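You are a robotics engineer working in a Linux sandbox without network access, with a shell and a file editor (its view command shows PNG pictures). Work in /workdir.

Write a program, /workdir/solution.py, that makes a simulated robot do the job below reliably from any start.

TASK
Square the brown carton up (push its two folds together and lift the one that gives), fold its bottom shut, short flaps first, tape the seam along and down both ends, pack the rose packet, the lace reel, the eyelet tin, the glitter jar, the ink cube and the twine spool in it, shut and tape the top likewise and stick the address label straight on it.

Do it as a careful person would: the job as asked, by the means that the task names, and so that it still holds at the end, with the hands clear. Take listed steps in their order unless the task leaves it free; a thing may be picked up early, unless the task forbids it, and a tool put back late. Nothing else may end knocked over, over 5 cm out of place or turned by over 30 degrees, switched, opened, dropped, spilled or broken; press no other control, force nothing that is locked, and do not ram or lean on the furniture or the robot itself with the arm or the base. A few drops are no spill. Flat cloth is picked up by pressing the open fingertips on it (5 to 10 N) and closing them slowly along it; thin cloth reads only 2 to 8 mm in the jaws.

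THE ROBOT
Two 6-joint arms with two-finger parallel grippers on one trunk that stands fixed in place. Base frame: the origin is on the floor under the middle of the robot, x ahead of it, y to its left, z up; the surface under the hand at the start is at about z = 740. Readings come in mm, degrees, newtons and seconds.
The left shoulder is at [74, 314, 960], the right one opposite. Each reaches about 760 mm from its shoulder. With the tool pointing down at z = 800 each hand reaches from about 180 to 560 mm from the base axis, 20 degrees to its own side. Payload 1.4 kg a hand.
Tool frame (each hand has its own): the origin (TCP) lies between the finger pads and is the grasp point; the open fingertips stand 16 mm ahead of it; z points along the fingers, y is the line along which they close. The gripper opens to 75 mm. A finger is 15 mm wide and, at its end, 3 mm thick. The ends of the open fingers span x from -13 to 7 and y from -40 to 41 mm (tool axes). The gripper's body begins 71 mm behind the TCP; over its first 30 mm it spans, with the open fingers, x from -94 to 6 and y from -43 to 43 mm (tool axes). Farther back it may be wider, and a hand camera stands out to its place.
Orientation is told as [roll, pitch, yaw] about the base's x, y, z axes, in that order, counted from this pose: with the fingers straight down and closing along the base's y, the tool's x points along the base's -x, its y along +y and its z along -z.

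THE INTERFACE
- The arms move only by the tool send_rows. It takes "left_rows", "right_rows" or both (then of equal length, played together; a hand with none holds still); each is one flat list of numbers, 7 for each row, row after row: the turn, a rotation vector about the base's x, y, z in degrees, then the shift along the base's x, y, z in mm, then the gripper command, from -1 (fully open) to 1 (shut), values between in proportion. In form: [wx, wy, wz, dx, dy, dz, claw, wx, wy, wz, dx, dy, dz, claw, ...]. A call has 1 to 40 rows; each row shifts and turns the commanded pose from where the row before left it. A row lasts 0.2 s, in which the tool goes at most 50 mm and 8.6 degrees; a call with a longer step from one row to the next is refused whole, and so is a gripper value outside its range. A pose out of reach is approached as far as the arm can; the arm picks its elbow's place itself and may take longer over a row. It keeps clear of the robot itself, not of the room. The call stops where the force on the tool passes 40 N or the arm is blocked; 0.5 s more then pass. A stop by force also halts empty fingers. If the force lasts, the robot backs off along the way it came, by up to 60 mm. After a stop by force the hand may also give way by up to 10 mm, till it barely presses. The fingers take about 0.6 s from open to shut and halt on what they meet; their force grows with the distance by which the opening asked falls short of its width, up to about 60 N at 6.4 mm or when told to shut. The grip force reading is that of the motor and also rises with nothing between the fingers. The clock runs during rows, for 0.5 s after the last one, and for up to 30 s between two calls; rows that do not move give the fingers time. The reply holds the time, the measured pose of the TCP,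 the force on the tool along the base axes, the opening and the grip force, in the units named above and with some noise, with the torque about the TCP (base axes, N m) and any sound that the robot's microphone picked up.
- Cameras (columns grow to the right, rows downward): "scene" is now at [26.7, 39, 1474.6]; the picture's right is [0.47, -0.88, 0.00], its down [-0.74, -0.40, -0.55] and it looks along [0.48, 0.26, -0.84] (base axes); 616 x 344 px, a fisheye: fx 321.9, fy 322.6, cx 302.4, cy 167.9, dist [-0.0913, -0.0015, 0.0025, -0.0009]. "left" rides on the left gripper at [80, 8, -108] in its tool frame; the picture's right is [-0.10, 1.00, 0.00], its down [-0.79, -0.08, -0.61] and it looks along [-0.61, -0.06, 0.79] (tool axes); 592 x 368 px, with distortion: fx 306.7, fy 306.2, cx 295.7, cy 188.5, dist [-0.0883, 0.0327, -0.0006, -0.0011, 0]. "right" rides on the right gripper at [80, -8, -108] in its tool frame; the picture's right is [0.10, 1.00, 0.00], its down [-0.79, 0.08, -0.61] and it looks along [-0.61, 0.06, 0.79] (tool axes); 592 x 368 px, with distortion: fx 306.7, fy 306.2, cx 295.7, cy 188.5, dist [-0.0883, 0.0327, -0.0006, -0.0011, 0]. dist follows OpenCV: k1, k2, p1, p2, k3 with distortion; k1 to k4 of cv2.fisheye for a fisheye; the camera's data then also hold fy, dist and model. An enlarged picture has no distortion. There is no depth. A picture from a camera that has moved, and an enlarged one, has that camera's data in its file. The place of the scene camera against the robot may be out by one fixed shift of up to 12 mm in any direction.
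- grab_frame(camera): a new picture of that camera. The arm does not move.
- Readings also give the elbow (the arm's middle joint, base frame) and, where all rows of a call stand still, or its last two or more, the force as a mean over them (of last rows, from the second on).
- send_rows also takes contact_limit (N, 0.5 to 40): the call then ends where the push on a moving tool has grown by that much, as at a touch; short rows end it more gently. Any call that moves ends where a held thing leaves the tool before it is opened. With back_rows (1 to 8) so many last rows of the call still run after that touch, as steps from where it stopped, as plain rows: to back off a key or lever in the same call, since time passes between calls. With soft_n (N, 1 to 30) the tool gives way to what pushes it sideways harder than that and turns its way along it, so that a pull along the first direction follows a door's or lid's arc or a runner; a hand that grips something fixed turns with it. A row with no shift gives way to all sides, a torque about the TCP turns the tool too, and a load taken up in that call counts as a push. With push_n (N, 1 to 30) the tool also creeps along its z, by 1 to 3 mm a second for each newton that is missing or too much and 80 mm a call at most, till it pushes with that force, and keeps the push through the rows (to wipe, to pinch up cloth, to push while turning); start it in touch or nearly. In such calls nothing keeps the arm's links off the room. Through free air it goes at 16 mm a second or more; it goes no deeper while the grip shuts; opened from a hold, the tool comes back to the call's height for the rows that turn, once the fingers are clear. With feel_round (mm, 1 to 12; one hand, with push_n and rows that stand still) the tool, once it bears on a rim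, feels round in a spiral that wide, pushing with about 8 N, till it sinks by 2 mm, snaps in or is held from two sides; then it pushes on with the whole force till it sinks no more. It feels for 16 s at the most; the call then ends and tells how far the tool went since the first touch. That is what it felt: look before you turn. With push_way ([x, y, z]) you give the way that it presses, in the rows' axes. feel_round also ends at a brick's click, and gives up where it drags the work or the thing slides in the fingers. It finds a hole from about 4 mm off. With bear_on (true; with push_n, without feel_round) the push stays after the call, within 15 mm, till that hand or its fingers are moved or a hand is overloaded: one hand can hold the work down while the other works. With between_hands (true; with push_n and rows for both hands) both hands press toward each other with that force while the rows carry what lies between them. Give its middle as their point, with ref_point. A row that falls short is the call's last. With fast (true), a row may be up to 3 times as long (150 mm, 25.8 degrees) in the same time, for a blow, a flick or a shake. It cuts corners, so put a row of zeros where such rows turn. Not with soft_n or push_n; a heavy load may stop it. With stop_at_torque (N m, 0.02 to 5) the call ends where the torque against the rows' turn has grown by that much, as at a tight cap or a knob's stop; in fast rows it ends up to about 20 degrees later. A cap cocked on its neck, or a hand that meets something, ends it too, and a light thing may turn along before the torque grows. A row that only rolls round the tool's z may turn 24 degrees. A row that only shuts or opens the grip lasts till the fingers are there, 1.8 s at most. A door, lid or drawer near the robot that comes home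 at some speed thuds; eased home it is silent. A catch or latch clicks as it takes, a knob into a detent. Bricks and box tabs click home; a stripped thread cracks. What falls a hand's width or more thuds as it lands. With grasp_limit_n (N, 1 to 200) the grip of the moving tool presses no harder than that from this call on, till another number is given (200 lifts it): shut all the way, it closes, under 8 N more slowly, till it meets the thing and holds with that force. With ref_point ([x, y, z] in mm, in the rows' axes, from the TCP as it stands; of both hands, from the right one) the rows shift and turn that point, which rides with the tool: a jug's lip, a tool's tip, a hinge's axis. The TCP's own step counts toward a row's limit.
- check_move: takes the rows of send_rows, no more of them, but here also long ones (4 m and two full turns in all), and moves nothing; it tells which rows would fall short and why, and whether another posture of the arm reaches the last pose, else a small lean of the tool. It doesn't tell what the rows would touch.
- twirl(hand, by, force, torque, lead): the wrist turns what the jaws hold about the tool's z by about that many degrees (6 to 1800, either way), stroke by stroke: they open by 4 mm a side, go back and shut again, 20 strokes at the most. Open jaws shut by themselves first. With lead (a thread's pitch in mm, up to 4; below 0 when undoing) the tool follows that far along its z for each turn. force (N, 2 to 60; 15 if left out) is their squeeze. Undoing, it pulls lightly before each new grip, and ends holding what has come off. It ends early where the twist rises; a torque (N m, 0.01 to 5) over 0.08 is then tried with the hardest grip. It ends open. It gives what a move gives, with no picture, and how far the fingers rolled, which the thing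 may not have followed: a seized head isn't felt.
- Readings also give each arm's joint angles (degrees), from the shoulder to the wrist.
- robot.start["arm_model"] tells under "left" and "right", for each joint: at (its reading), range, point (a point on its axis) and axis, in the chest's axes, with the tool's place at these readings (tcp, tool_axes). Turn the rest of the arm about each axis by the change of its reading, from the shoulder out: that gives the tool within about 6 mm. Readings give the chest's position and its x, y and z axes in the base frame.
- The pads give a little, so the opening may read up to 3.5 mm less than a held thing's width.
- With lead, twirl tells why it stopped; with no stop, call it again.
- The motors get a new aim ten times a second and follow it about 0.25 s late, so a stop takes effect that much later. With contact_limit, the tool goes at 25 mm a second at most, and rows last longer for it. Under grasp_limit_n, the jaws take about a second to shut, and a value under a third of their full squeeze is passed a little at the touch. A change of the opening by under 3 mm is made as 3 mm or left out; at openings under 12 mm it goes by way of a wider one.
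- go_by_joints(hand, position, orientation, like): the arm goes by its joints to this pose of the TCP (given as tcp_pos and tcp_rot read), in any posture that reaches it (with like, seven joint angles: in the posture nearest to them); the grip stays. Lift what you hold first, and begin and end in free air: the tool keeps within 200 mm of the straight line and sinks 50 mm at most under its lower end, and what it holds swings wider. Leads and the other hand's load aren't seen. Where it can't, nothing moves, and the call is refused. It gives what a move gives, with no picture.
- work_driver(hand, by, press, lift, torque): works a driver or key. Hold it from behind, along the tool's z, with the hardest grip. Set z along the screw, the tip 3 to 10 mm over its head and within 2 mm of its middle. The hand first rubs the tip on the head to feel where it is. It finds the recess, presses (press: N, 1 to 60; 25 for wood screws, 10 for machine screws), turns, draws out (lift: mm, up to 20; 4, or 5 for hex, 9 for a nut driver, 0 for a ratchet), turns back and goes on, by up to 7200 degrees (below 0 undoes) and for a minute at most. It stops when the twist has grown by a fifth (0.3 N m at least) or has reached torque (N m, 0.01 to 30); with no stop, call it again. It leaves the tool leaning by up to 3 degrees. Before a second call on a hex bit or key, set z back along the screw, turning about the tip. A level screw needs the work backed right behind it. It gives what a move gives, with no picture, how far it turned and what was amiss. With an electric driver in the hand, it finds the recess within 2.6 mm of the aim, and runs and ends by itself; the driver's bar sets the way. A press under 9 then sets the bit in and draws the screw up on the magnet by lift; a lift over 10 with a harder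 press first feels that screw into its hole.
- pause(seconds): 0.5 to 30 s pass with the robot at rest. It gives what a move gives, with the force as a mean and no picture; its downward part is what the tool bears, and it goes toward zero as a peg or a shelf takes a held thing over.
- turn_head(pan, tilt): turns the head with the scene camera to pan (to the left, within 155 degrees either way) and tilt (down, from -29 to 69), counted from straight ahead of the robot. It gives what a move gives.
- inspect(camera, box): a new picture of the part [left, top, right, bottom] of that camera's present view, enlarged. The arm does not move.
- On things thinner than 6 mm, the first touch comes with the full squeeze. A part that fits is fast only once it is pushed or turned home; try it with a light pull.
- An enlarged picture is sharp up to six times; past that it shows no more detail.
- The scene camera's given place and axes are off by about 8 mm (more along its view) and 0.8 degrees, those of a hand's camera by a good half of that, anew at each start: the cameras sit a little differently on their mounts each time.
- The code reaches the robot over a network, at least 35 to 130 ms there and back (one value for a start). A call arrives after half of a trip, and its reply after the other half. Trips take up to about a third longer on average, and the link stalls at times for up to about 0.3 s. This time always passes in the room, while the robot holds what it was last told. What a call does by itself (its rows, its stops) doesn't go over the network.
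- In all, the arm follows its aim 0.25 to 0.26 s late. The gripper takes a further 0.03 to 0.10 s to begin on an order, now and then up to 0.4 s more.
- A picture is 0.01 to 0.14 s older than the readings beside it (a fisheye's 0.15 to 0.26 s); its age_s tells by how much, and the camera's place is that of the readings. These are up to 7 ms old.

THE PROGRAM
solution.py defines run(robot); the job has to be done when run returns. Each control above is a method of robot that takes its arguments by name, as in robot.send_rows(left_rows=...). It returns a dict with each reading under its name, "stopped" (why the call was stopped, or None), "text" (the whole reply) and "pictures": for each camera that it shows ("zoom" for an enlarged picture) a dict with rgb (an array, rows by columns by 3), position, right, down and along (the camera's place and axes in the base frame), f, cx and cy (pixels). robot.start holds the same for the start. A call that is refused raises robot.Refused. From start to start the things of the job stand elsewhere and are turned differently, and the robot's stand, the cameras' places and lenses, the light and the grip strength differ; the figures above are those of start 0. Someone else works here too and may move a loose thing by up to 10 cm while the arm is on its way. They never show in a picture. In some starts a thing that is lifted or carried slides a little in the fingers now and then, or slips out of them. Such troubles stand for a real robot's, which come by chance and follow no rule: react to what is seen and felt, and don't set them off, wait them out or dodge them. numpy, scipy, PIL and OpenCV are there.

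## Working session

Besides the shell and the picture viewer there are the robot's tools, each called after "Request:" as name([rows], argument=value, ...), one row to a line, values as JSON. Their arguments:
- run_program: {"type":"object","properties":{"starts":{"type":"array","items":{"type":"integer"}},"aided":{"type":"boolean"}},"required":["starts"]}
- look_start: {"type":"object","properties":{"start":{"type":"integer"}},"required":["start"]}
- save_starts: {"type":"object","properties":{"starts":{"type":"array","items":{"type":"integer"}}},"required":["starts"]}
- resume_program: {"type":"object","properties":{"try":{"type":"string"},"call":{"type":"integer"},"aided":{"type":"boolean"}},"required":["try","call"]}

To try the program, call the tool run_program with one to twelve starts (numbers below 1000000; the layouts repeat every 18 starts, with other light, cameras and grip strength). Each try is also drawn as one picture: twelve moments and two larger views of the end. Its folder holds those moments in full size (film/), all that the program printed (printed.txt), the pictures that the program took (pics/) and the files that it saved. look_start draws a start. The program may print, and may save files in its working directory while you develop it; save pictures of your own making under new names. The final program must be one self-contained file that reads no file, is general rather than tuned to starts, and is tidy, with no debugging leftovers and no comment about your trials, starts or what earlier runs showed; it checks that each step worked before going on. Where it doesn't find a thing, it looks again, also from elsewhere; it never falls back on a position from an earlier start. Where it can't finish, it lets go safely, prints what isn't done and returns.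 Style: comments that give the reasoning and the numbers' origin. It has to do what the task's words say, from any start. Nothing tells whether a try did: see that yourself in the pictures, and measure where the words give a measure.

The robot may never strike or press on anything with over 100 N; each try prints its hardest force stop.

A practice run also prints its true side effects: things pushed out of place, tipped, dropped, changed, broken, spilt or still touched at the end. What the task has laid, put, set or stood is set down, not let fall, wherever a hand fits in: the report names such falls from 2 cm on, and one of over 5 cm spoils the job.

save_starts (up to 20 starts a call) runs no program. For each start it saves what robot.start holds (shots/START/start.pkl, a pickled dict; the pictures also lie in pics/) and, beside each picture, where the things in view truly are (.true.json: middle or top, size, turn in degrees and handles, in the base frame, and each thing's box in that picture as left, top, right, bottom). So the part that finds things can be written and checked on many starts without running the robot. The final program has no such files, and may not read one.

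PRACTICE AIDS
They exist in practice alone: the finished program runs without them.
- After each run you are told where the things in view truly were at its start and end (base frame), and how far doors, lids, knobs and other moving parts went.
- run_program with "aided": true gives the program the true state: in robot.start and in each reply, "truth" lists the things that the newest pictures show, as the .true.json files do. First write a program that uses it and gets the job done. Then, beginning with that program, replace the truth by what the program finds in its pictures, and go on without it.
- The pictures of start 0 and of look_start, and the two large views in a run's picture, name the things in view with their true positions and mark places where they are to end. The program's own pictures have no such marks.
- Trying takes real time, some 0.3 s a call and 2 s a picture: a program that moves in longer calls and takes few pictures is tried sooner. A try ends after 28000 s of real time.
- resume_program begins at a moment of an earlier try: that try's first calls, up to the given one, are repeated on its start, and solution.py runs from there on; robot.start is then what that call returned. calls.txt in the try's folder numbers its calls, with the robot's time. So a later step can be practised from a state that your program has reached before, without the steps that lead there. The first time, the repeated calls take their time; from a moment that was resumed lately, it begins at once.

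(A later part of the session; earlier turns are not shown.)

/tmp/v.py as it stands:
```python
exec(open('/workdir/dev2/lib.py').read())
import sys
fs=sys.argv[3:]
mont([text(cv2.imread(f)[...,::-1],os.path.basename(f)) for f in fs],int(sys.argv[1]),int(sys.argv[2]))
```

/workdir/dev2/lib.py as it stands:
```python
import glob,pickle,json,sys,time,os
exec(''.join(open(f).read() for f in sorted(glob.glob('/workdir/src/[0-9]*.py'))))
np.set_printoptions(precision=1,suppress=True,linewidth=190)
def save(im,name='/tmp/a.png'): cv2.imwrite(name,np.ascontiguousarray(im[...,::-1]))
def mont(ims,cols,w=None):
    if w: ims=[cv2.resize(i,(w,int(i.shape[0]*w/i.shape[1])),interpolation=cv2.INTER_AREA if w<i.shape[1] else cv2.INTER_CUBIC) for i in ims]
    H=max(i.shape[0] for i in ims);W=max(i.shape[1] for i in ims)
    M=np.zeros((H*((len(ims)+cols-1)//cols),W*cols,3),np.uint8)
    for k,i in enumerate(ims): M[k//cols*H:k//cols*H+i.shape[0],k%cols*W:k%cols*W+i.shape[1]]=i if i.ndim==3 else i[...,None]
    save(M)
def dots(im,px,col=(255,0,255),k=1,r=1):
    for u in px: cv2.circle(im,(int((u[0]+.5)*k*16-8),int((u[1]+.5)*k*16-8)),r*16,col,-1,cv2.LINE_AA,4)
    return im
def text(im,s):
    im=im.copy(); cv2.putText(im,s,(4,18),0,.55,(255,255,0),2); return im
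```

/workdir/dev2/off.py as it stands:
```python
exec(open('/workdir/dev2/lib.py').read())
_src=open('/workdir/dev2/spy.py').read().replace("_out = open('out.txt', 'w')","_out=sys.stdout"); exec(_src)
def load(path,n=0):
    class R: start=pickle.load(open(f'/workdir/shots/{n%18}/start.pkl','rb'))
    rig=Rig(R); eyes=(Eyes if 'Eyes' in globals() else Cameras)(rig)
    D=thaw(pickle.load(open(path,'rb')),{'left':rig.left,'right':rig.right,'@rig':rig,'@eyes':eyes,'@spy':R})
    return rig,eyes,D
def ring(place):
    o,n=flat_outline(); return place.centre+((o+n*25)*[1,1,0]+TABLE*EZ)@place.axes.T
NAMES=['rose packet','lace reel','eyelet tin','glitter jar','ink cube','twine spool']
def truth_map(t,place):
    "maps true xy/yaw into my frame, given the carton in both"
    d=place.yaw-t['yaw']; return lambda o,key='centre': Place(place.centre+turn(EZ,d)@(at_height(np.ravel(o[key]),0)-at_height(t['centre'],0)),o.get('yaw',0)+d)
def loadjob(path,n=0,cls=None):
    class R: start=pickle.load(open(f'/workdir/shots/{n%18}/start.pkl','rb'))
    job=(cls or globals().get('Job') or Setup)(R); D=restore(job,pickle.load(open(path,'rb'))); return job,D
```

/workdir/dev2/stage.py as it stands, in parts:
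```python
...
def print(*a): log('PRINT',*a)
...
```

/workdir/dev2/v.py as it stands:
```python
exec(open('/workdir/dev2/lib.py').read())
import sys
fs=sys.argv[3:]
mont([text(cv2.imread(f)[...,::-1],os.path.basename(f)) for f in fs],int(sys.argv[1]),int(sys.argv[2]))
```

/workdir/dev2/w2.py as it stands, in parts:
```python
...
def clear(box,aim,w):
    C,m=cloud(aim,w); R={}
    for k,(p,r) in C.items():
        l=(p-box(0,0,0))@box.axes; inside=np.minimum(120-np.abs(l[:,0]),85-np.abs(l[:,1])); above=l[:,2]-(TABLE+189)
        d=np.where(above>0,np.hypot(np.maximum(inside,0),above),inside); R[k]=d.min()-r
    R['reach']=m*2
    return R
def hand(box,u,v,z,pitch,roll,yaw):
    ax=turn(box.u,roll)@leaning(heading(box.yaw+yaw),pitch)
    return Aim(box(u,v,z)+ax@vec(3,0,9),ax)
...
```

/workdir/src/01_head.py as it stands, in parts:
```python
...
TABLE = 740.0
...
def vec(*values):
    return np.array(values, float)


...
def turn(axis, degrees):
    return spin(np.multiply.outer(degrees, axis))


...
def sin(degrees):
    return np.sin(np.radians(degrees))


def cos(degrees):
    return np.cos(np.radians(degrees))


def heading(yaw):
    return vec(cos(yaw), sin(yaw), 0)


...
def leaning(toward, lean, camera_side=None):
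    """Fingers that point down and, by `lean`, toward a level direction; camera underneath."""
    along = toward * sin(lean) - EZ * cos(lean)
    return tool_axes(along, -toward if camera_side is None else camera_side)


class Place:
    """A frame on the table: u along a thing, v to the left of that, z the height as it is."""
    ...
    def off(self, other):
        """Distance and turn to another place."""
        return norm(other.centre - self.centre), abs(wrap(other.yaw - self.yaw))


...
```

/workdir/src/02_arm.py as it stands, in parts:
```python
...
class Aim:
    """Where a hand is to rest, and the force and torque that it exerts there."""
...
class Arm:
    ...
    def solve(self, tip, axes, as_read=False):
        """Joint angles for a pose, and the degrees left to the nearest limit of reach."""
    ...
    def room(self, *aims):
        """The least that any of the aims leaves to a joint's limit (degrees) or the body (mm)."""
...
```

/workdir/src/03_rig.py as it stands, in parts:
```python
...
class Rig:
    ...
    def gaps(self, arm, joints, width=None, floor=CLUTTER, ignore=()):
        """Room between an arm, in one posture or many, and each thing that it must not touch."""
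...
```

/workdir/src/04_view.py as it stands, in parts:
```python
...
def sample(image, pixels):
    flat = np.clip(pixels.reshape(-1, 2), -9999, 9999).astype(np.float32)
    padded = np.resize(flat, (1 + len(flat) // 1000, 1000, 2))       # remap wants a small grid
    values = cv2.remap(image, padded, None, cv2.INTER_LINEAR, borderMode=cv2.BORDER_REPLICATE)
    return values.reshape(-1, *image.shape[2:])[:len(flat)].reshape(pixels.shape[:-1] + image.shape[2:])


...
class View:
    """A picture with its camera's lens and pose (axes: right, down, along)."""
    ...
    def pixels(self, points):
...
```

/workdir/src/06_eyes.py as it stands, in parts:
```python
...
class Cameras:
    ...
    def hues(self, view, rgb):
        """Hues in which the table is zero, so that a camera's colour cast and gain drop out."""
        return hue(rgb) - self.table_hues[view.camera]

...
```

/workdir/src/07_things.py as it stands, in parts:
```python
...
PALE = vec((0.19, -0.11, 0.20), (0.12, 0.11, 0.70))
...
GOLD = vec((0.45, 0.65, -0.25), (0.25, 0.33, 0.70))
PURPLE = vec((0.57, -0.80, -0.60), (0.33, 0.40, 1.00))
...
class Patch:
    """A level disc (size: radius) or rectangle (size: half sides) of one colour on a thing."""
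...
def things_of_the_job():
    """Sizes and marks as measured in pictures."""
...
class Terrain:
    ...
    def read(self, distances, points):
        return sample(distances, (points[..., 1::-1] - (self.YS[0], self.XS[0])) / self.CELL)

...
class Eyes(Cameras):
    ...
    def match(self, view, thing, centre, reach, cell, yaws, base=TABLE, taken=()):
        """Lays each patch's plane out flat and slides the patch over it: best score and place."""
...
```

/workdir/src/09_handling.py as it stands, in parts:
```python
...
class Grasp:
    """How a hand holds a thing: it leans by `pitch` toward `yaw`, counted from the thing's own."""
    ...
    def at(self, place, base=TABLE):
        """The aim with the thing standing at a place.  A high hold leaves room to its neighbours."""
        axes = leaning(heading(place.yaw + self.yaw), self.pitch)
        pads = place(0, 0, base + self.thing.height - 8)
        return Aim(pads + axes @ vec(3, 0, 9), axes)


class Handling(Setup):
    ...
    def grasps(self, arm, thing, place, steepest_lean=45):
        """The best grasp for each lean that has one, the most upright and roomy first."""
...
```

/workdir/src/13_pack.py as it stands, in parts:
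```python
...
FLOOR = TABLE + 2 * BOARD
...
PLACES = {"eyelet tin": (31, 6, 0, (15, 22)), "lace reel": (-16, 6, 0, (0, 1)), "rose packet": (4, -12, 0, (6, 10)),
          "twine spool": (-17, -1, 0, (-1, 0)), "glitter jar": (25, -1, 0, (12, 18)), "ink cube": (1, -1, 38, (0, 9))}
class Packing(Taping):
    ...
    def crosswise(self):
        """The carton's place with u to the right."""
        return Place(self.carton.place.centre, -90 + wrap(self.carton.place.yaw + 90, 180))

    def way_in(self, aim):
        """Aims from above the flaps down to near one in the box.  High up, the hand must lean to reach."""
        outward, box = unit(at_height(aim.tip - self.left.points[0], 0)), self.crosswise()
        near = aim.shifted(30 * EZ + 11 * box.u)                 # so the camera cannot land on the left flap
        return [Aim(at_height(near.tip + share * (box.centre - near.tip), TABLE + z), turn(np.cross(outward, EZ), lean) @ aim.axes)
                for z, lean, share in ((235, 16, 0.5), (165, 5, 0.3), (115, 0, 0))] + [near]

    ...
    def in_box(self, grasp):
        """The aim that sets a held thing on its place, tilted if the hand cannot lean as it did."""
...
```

```bash
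cd /workdir; cat > /tmp/t.py <<'E'
exec(open('/workdir/dev2/off.py').read())
job,D=loadjob('/workdir/runs/088_start14/k_jar.pkl',14); rig=job.rig; L=job.left
cube=[i for i in job.items if 'cube' in i.name][0]
print(cube.place.centre,cube.place.yaw,D['truth']['ink cube'], job.carton.place.centre, rig.terrain.near_edge)
for g in job.grasps(L,cube,cube.place):
    a=g.at(cube.place); q=L.solve(a.tip,a.axes)[0]; print(g.pitch,g.yaw+cube.place.yaw,a.tip,q,rig.gaps(L,q,g.opening,TABLE-8,[cube.name]))
E
python3 /tmp/t.py; python3 - <<'E'
import json,glob
for f in sorted(glob.glob('/workdir/runs/088_start14/pics/*_left.json'))[-14:]:
    d=json.load(open(f)); print(f[-16:],d.get('position'),d.get('clock'))
E
```

```text
[369. 152.   0.] -184.35761732340535 {'name': 'ink cube', 'centre': [378.0, 149.0, 752.0], 'size': [50.0, 50.0, 24.0], 'yaw': -91.0, 'tilt': 0, 'foot_top_z': [740.0, 764.0]} [381.3  -6.4   0. ] 296.0
-10 85.64238267659465 [368.7 147.5 747.7] [ 13.9  32.2 121.7  25.3  79.7  99.7] [496.3  12.7  47.4 313.8  -0.4 295.8 519.4 513.5 125.8]
45 -94.35761732340535 [368.7 147.8 747.5] [  9.9  33.2 124.2  18.   44.9 -82.2] [508.1  14.7  28.4 311.3   9.9 337.5 532.3 521.5 124. ]
40 -94.35761732340535 [368.7 148.5 747.2] [ 12.3  31.9 124.   18.4  50.1 -79.7] [500.9  14.5  28.6 313.1   2.6 330.3 526.2 515.7 123.4]
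cs/547_left.json [333.5, 83.2, 1096.4] None
cs/561_left.json [363.7, 90.4, 1096.0] None
cs/566_left.json [608.7, 249.0, 974.4] None
cs/591_left.json [367.1, 100.7, 1094.9] None
cs/596_left.json [271.4, 359.5, 960.4] None
cs/615_left.json [366.7, 101.4, 1095.3] None
cs/620_left.json [260.9, 270.7, 941.5] None
cs/640_left.json [364.0, 103.2, 1094.6] None
cs/645_left.json [353.4, 102.1, 957.7] None
cs/649_left.json [357.1, 105.2, 957.8] None
cs/658_left.json [360.1, 104.4, 950.4] None
cs/668_left.json [388.6, 353.2, 823.6] None
cs/681_left.json [441.1, 317.2, 940.5] None
cs/704_left.json [365.7, 109.4, 1087.8] None
```

```bash
cd /workdir; cat > /tmp/t.py <<'E'
exec(open('/workdir/dev2/w2.py').read().split("if __name__")[0])
job,D=loadjob('/workdir/runs/088_start14/k_jar.pkl',14); rig=job.rig; L=job.left; box=job.crosswise()
T={i.name:i for i in job.items}
for n,p in (('ink cube',0),('ink cube',5),('ink cube',9),('twine spool',0),('lace reel',0),('rose packet',6)):
    a=job.in_box(Grasp(L,T[n],0,p))
    print(n,p)
    for w in job.way_in(a)+[a]:
        q,m=L.solve(w.tip,w.axes); print('  ',w.tip,q,round(m,1),round(L.room(w),1),{k:round(x) for k,x in clear(box,w,T[n].size[1]).items()})
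E
python3 /tmp/t.py; cd dev2; python3 v.py 2 620 ../runs/088_start14/m653_way0.png ../runs/088_start14/m661_set.png ../runs/088_start14/p666.png ../runs/088_start14/p603.png
```

```text
ink cube 0
   [380.1 -10.8 975. ] [ 49.   29.6  66.1  67.8  91.7 -48.4] 20.2 20.2 {'cam': 139, 'rail': 111, 'base': 94, 'mot': 151, 'j5': 217, 'reach': 41}
   [379.6 -12.5 905. ] [ 48.9  42.1  60.8  71.5  90.6 -48.4] 16.5 16.5 {'cam': 88, 'rail': 58, 'base': 43, 'mot': 94, 'j5': 140, 'reach': 34}
   [378.9 -15.2 855. ] [ 49.1  49.7  59.1  70.6  90.1 -48.3] 17.4 17.4 {'cam': 54, 'rail': 17, 'base': 23, 'mot': 49, 'j5': 80, 'reach': 35}
   [378.9 -15.2 822.7] [ 49.2  51.   64.2  64.2  90.1 -48.2] 23.8 23.8 {'cam': 36, 'rail': 17, 'base': 23, 'mot': 34, 'j5': 48, 'reach': 48}
   [380.4  -4.3 792.7] [ 48.2  51.1  71.   57.2  90.1 -49.2] 30.8 30.8 {'cam': 22, 'rail': 28, 'base': 32, 'mot': 45, 'j5': 20, 'reach': 62}
ink cube 5
   [380.1 -11.2 975. ] [ 47.4  25.7  72.2  62.4  87.3 -49.9] 25.6 25.6 {'cam': 130, 'rail': 109, 'base': 93, 'mot': 152, 'j5': 220, 'reach': 52}
   [379.6 -13.1 905. ] [ 47.4  38.   67.3  65.9  86.6 -49.8] 22.1 22.1 {'cam': 77, 'rail': 58, 'base': 42, 'mot': 96, 'j5': 150, 'reach': 45}
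   [378.8 -16.  855. ] [ 47.7  45.5  65.8  64.8  86.3 -49.6] 23.2 23.2 {'cam': 42, 'rail': 25, 'base': 28, 'mot': 60, 'j5': 90, 'reach': 47}
   [378.8 -16.  822.4] [ 47.8  47.1  70.6  58.4  86.3 -49.5] 29.6 29.6 {'cam': 25, 'rail': 23, 'base': 28, 'mot': 44, 'j5': 58, 'reach': 60}
   [380.3  -5.1 792.4] [ 46.8  47.6  76.9  51.7  86.2 -50.5] 36.3 36.3 {'cam': 12, 'rail': 34, 'base': 31, 'mot': 47, 'j5': 29, 'reach': 73}
ink cube 9
   [380.  -11.5 975. ] [ 46.   22.9  76.6  58.3  83.7 -51. ] 29.7 29.7 {'cam': 121, 'rail': 107, 'base': 91, 'mot': 151, 'j5': 221, 'reach': 60}
   [379.5 -13.5 905. ] [ 46.2  35.1  72.   61.6  83.3 -50.8] 26.4 26.4 {'cam': 68, 'rail': 57, 'base': 42, 'mot': 97, 'j5': 154, 'reach': 53}
   [378.8 -16.6 855. ] [ 46.5  42.6  70.7  60.4  83.1 -50.5] 27.6 27.6 {'cam': 32, 'rail': 33, 'base': 32, 'mot': 63, 'j5': 96, 'reach': 56}
   [378.8 -16.6 822.3] [ 46.6  44.3  75.3  54.   83.1 -50.5] 34.0 34.0 {'cam': 16, 'rail': 29, 'base': 31, 'mot': 48, 'j5': 63, 'reach': 68}
   [380.2  -5.7 792.3] [ 45.5  45.1  81.2  47.5  83.  -51.5] 40.5 40.5 {'cam': 5, 'rail': 38, 'base': 31, 'mot': 48, 'j5': 34, 'reach': 81}
twine spool 0
   [381.1  -1.8 975. ] [ 48.4  28.   68.6  66.9  92.  -49.1] 21.1 21.1 {'cam': 139, 'rail': 110, 'base': 95, 'mot': 151, 'j5': 217, 'reach': 43}
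   [381.  -0. 905.] [ 47.8  39.7  64.9  69.8  90.6 -49.5] 18.2 18.2 {'cam': 84, 'rail': 59, 'base': 44, 'mot': 93, 'j5': 142, 'reach': 37}
   [380.9   2.7 855. ] [ 47.5  46.2  65.3  67.9  90.1 -49.9] 20.1 20.1 {'cam': 43, 'rail': 35, 'base': 34, 'mot': 59, 'j5': 82, 'reach': 41}
   [380.9   2.7 798.6] [ 47.6  49.5  72.6  57.3  90.1 -49.8] 30.7 30.7 {'cam': 15, 'rail': 35, 'base': 33, 'mot': 48, 'j5': 27, 'reach': 62}
   [382.3  13.6 768.6] [ 46.6  50.5  78.   50.8  90.1 -50.8] 37.2 37.2 {'cam': 4, 'rail': 38, 'base': 33, 'mot': 46, 'j5': 2, 'reach': 75}
lace reel 0
   [384.4  -2.8 975. ] [ 49.2  25.8  72.7  62.4  94.6 -48.5] 25.6 25.6 {'cam': 138, 'rail': 106, 'base': 89, 'mot': 147, 'j5': 213, 'reach': 52}
   [385.6  -1.3 905. ] [ 48.4  37.6  68.7  65.4  93.  -49. ] 22.6 22.6 {'cam': 84, 'rail': 56, 'base': 40, 'mot': 90, 'j5': 145, 'reach': 46}
   [387.5   0.9 855. ] [ 47.9  44.6  68.3  63.8  92.4 -49.5] 24.2 24.2 {'cam': 44, 'rail': 34, 'base': 32, 'mot': 58, 'j5': 86, 'reach': 49}
   [387.5   0.9 788.3] [ 48.   49.   76.3  51.5  92.4 -49.4] 36.5 36.5 {'cam': 16, 'rail': 34, 'base': 31, 'mot': 45, 'j5': 22, 'reach': 73}
   [388.9  11.8 758.3] [ 47.   50.3  81.2  45.2  92.3 -50.4] 42.8 42.8 {'cam': 5, 'rail': 39, 'base': 31, 'mot': 43, 'j5': 3, 'reach': 86}
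rose packet 6
   [374.5 -12.1 975. ] [ 47.1  25.4  72.2  63.1  85.2 -50. ] 24.9 24.9 {'cam': 128, 'rail': 109, 'base': 93, 'mot': 153, 'j5': 221, 'reach': 51}
   [371.8 -14.3 905. ] [ 47.5  37.4  68.1  66.2  84.8 -49.6] 21.8 21.8 {'cam': 75, 'rail': 56, 'base': 39, 'mot': 96, 'j5': 151, 'reach': 44}
   [367.7 -17.7 855. ] [ 48.2  44.4  67.6  64.5  84.6 -49. ] 23.5 23.5 {'cam': 42, 'rail': 25, 'base': 22, 'mot': 57, 'j5': 90, 'reach': 47}
   [367.7 -17.7 793.7] [ 48.3  48.1  75.4  53.   84.6 -48.9] 35.0 35.0 {'cam': 24, 'rail': 22, 'base': 22, 'mot': 40, 'j5': 30, 'reach': 70}
   [369.1  -6.8 763.7] [ 47.3  49.3  80.6  46.7  84.5 -49.9] 41.3 41.3 {'cam': 13, 'rail': 30, 'base': 22, 'mot': 40, 'j5': 8, 'reach': 83}
```

View /tmp/a.png

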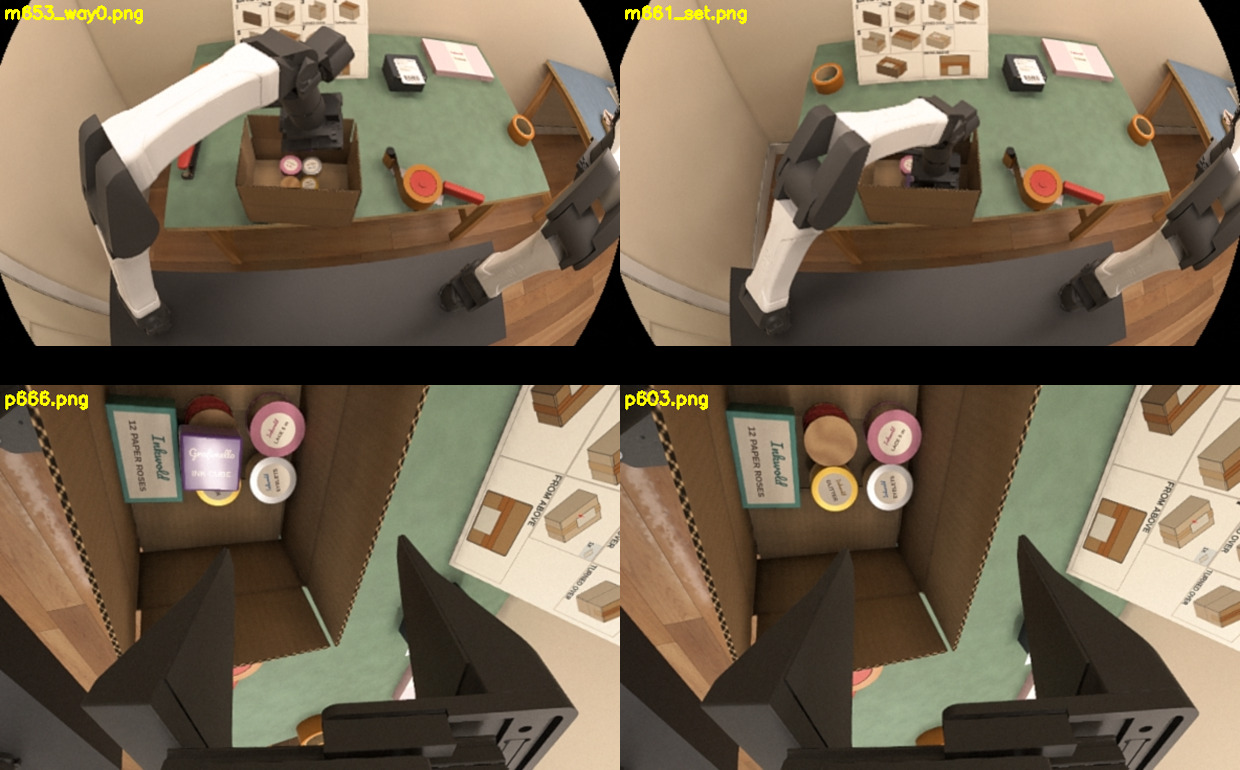

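```bash
cd /workdir; cat > /tmp/t.py <<'E'
exec(open('/workdir/dev2/w2.py').read().split("if __name__")[0])
def tipaim(box,u,v,z,p,r,y=0): return Aim(box(u,v,z),turn(box.u,r)@leaning(heading(box.yaw+y),p))
for c in ((347,-25),(365,0)):
  box=Place(vec(*c,0),-90)
  for v in (30,44,52,58):
    row=[]
    for u in (-17,-5,5,18,30,50,70):
        best=max((min(clear(box,tipaim(box,u,v,FLOOR+14,p,r),0).values()),p,r) for p in range(-4,42,2) for r in range(0,26,2))
        row.append('%4.0f(%3d,%2d)'%best)
    print('%4d'%v,*row)
print('set-down, held 54')
for c in ((347,-25),):
  box=Place(vec(*c,0),-90)
  for v in (6,14,22,30):
    row=[]
    for u in (-30,-24,-17,30,36):
        best=max((min(clear(box,hand(box,u,v,FLOOR+18,p,r,y),60).values()),p,r,y) for p in range(-8,26,2) for r in range(0,12,3) for y in range(-40,21,10))
        row.append('%4.0f(%3d,%2d,%3d)'%best)
    print('%4d'%v,*row)
E
python3 /tmp/t.py
```

```text
  30    3(  2,24)    8(  4,10)   13(  8,22)   18( 12,18)   21( 16,20)   23( 30,14)   22( 40,16)
  44    3(  2,22)    8(  4,14)   13(  8,18)   18( 12,24)   21( 16,18)   23( 30,22)   22( 40,24)
  52    3(  0,18)    9(  4,16)   13(  8,24)   18( 12,24)   21( 16,24)   20( 28,24)   17( 38,24)
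  58    3(  0,18)    9(  4,18)   13(  8,24)   18( 12,24)   17( 14,24)   15( 24,24)   12( 34,24)
  30    5(  0,12)   11(  4,16)   13(  8,24)   18( 12,14)   21( 16,16)   23( 30,18)   22( 40,22)
  44    6(  0,16)   11(  4,22)   13(  8,24)   18( 12,16)   21( 16,22)   23( 30,24)   22( 40,24)
  52    6(  0,18)   11(  4,24)   13(  8,24)   18( 10,22)   21( 16,24)   20( 28,24)   17( 38,24)
  58    7(  0,20)   11(  4,24)   13(  6,22)   18( 10,24)   17( 14,24)   15( 24,24)   12( 34,24)
set-down, held 54
   6    4( -4, 0,-20)    5(  0, 0,-20)    7(  2, 3,-20)   20( 18, 9,  0)   22( 20, 6,  0)
  14    8( -2, 0,-30)    7( -2, 0,-30)    8(  2, 3,-20)   20( 20, 9,-10)   22( 20, 9,  0)
  22    8( -2, 6,-30)    9(  0, 6,-30)    9(  6, 9,-30)   16( 16, 9,  0)   16( 18, 9,  0)
  30   10( -2, 9,-30)    9(  0, 9,-30)    8(  2, 9,-20)    8( 12, 9,  0)    8( 14, 9,  0)
```

```bash
cd /workdir; cat > /tmp/t.py <<'E'
exec(open('/workdir/dev2/off.py').read())
import glob
np.set_printoptions(precision=2)
for f in sorted(glob.glob('/workdir/runs/08[6-8]_*/p[0-9]*.pkl')):
    rig,eyes,D=load(f,3); eyes.table_hues=D['hues']; v=D['view']; box=D['box']
    T={t.name:t for t in things_of_the_job()}; n=D['name']
    if n not in('ink cube','glitter jar'): continue
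    t=T[n]; base=FLOOR+PLACES[n][2]
    s,p=eyes.match(v,t,box.centre,40,1,np.arange(-15,15,3)-90 if t.symmetry else [0],base)
    print(f[14:],n,'%.2f'%s,(p.centre-box.centre)@box.axes)
    for r in (5,12,19,21.5):
        pts=np.array([p(r*cos(a),r*sin(a),base+t.height) for a in range(0,360,10)]); h=eyes.hues(v,sample(v.rgb,v.pixels(pts)))
        print('   ',r,np.percentile(h,(20,50,80),axis=0).T.ravel())
E
python3 /tmp/t.py
cat > /tmp/t.py <<'E'
exec(open('/workdir/dev2/w2.py').read().split("if __name__")[0])
def tipaim(box,u,v,z,p,r,y=0): return Aim(box(u,v,z),turn(box.u,r)@leaning(heading(box.yaw+y),p))
for c in ((347,-25),):
  box=Place(vec(*c,0),-90)
  for v in (-56,-30,0):
    row=[]
    for u in (-17,-5,5,18,30,50,70,85):
        best=max((min(clear(box,tipaim(box,u,v,FLOOR+22,p,r),0).values()),p,r) for p in range(-4,46,2) for r in range(-26,26,2))
        row.append('%4.0f(%3d,%3d)'%best)
    print('%4d'%v,*row)
E
python3 /tmp/t.py
```

```text
086_start3/p548.pkl glitter jar 0.44 [24.16 -6.42  0.  ]
    5 [ 0.23  0.24  0.28 -0.07 -0.06 -0.01 -0.11 -0.    0.13]
    12 [ 0.22  0.23  0.23 -0.08 -0.07 -0.06  0.1   0.12  0.16]
    19 [0.34 0.34 0.36 0.57 0.59 0.6  0.16 0.26 0.32]
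    21.5 [ 0.32  0.33  0.37  0.45  0.49  0.53 -0.1   0.19  0.31]
086_start3/p573.pkl ink cube 0.33 [ 4.05 -1.9   0.  ]
    5 [ 0.28  0.31  0.33 -0.48 -0.43 -0.41 -0.4  -0.3  -0.22]
    12 [ 0.23  0.28  0.38 -0.53 -0.35 -0.25 -0.51 -0.11  0.07]
    19 [ 0.23  0.3   0.39 -0.58 -0.41 -0.32 -0.58 -0.3   0.02]
    21.5 [ 0.23  0.3   0.41 -0.61 -0.43 -0.34 -0.61 -0.31  0.02]
088_start14/p603.pkl glitter jar 0.36 [21.47 -2.26  0.  ]
    5 [ 0.21  0.22  0.26 -0.07 -0.06  0.03 -0.22 -0.05  0.05]
    12 [ 0.2   0.21  0.21 -0.07 -0.06 -0.06  0.05  0.07  0.08]
    19 [0.24 0.32 0.33 0.33 0.58 0.59 0.13 0.18 0.26]
    21.5 [ 0.25  0.34  0.42  0.44  0.51  0.7  -0.49 -0.14  0.3 ]
088_start14/p666.pkl ink cube 0.19 [-8.19 -7.07  0.  ]
    5 [ 0.13  0.14  0.15 -0.23 -0.22 -0.22  0.38  0.39  0.41]
    12 [ 0.14  0.15  0.19 -0.25 -0.22 -0.21  0.2   0.35  0.41]
    19 [ 0.19  0.2   0.22 -0.29 -0.25 -0.23  0.01  0.16  0.25]
    21.5 [ 0.2   0.24  0.26 -0.36 -0.31 -0.27 -0.13 -0.03  0.18]
 -56    3(  2,-16)    6(  6,-16)    6( 10,-16)    8( 14,-16)    8( 16,-16)    9( 26,-18)    9( 36,-20)    8( 44,-22)
 -30    3(  0,  4)    7(  4,  2)   12(  8,  0)   15( 12, -4)   20( 18, -6)   22( 30,-10)   22( 40,-10)   15( 44,-10)
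   0    5(  0,  8)   11(  4, 12)   14(  6, 12)   20( 10, 10)   21( 16,  6)   23( 30,  6)   30( 44,  0)   15( 44,  2)
```

```bash
cd /workdir; cat > /tmp/t.py <<'E'
exec(open('/workdir/dev2/off.py').read())
import glob,json
from PIL import Image
np.set_printoptions(precision=2)
G=[PURPLE,vec((0.40,-0.62,-0.3),(0.30,0.38,1.0)),vec((0.40,-0.65,-0.3),(0.33,0.42,1.0)),vec((0.40,-0.6,-0.3),(0.36,0.42,1.0))]
def test(eyes,v,c,base,reach=40):
    out=[]
    for g in G:
        t=[t for t in things_of_the_job() if 'cube' in t.name][0]; t.close_up=[Patch(g,24,(25,25)),Patch(g,2,(25,25))]
        s,p=eyes.match(v,t,c,reach,1,np.arange(0,90,3),base); out.append('%.2f %s %d'%(s,p.centre[:2].round(),p.yaw))
    return out
for f in sorted(glob.glob('/workdir/runs/08[6-8]_*/p[0-9]*.pkl')):
    rig,eyes,D=load(f,3); eyes.table_hues=D['hues']; v=D['view']; box=D['box']; n=D['name']
    if n in('ink cube','glitter jar'): print(f[14:],n,test(eyes,v,box.centre,FLOOR+38))
    if n=='glitter jar':
        t=[t for t in things_of_the_job() if 'jar' in t.name][0]; t.close_up=[Patch(PALE,40,16),Patch(GOLD,40,22.5,hole=16)]
        print('   jar',eyes.match(v,t,box.centre,60,1,[0],FLOOR)[0])
for k,c in ((645,(369,152)),(649,(369,152)),(668,(369,152)),(681,(409,232))):
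    d=json.load(open(f'/workdir/runs/088_start14/pics/{k}_left.json')); d['rgb']=np.array(Image.open(f'/workdir/runs/088_start14/pics/{k}_left.png').convert('RGB'))
    d.setdefault('f',d.get('fx')); w=View(d); w.camera='left'; w.arm=True
    print(k,test(eyes,w,vec(*c,0),TABLE))
E
python3 /tmp/t.py
```

```text
086_start3/p548.pkl glitter jar ['0.12 [385.  -3.] 57', '0.20 [385.  -2.] 51', '0.21 [385.  -2.] 51', '0.23 [385.  -2.] 51']
   jar 0.5721804
086_start3/p573.pkl ink cube ['0.33 [340. -27.] 0', '0.44 [339. -28.] 0', '0.43 [339. -28.] 0', '0.42 [339. -28.] 0']
088_start14/p603.pkl glitter jar ['0.06 [422.  32.] 45', '0.11 [422.  32.] 45', '0.12 [422.  32.] 45', '0.14 [422.  32.] 45']
   jar 0.526311
088_start14/p666.pkl ink cube ['0.19 [375.   1.] 81', '0.37 [375.   1.] 81', '0.37 [374.  -0.] 81', '0.40 [374.  -0.] 81']
645 ['0.00 [342. 115.] 78', '0.02 [342. 115.] 78', '0.03 [342. 115.] 78', '0.04 [342. 115.] 78']
649 ['0.20 [377. 152.] 87', '0.18 [377. 153.] 0', '0.19 [376. 153.] 87', '0.18 [376. 153.] 87']
668 ['0.44 [378. 154.] 81', '0.44 [379. 157.] 84', '0.44 [379. 157.] 84', '0.43 [379. 157.] 84']
681 ['0.38 [423. 234.] 75', '0.43 [423. 234.] 75', '0.42 [423. 234.] 75', '0.40 [423. 234.] 75']
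```

```bash
cd /workdir/dev2; python3 v.py 2 620 ../runs/088_start14/m420_landed.png ../runs/088_start14/m428_seen.png ../runs/088_start5/m428_landed.png ../runs/088_start5/m445_landed.png; grep -A12 "drag \[364" ../runs/088_start5/out.txt | cut -c1-150; grep -A12 "drag \[383" ../runs/088_start5/out.txt | cut -c1-150; cat ../runs/088_start14/printed.txt | head
```

```text
  drag [364.6 -84.6] -95.7 [405. -20.] -90.0 (((110.0, -70, 753.0), np.float64(150.03262686864912), 20), 8)
    f 128 r [ 287.8 -181.7  763.4] F[0. 0. 0.] lag[0.4 0.9 0.8] read[-2. -0.  2.] w74.9
    f 129 r [ 287.8 -181.7  753.4] F[ 0.  0. -3.] lag[-0.7 -0.2  2.2] read[-2.  0. 11.] w74.9
    f 130 r [ 287.  -181.9  755.6] F[ 0.  0. -8.] lag[0.3 1.2 0.9] read[-1. -1.  8.] w74.9
    f 131 r [ 338.3 -124.3  755.6] F[ 2.1  2.4 -8. ] lag[2.8 3.4 0.7] read[-3. -1.  2.] w74.9
    f 132 r [ 338.3 -124.3  755.6] F[ 1.4  1.2 -8. ] lag[2.8 3.1 0.9] read[1. 1. 2.] w74.9
    f 133 r [ 338.3 -124.3  755.6] F[ 0.7  0.2 -8. ] lag[3.  2.8 0.9] read[2. 3. 2.] w74.9
    f 134 r [ 338.3 -124.3  755.6] F[-0.  -0.7 -8. ] lag[2.9 1.8 0.7] read[2. 1. 2.] w74.9
    f 135 r [ 338.3 -124.3  755.6] F[-0.8 -1.3 -8. ] lag[3.2 1.7 0.5] read[-1.  1.  6.] w74.9
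    f 136 r [ 338.3 -124.3  755.6] F[-1.7 -1.8 -8. ] lag[2.3 1.1 0.7] read[0. 1. 4.] w74.9
    f 137 r [ 339.9 -124.4  762.1] F[0. 0. 0.] lag[ 0.   0.9 -0.3] read[ 0.  2. -1.] w74.9
    f 138 r [ 332.9 -136.5  818.6] F[0. 0. 0.] lag[-0.9 -0.4  1.2] read[-0.  0. -2.] w74.9
  flat [383.  -66.1] -95.4 [401.0, -70.0, 742.0]
  drag [383.  -66.1] -95.4 [405. -20.] -90.0 (((110.0, -70, 753.0), np.float64(130.1895765359634), 20), 8)
    f 143 r [ 308.4 -165.2  763.4] F[0. 0. 0.] lag[1.1 0.4 0.9] read[-2. -2.  2.] w74.9
    f 144 r [ 308.4 -165.2  763.4] F[0. 0. 0.] lag[1.1 0.3 0.5] read[ 1. -0.  2.] w74.9
    f 145 r [ 308.4 -165.2  753.4] F[ 0.  0. -3.] lag[-1.9 -0.9  1.6] read[-4. -1. 16.] w74.9
    f 146 r [ 306.5 -166.2  755. ] F[ 0.  0. -8.] lag[0.9 0.6 1. ] read[ 0. -1. 12.] w74.9
    f 147 r [ 340.  -125.8  755. ] F[ 2.   2.5 -8. ] lag[-16.7 -15.8  -0.5] read[-7. -7. 18.] w74.9
    f 148 r [ 340.  -125.8  755. ] F[ 4.   4.8 -8. ] lag[ 8.8 10.9  3.4] read[ 2.  0. -1.] w74.9
    f 149 r [ 340.  -125.8  755. ] F[ 2.4  2.2 -8. ] lag[5.5 6.6 2.2] read[2. 3. 1.] w74.9
    f 150 r [ 340.  -125.8  755. ] F[ 1.  0. -8.] lag[2.9 3.4 1.9] read[3. 1. 1.] w74.9
    f 151 r [ 340.  -125.8  755. ] F[ 0.3 -1.1 -8. ] lag[3.5 3.4 1.7] read[2. 2. 4.] w74.9
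    f 152 r [ 340.  -125.8  755. ] F[-0.7 -2.1 -8. ] lag[3.7 3.7 1.6] read[4. 2. 8.] w74.9
    f 153 r [ 342.6 -123.   762.4] F[0. 0. 0.] lag[-1.   0.3 -0.6] read[ 0. -1. -2.] w74.9
    f 154 r [ 331.9 -132.   818.9] F[0. 0. 0.] lag[1.1 0.3 0.8] read[ 4.  2. -2.] w74.9
```

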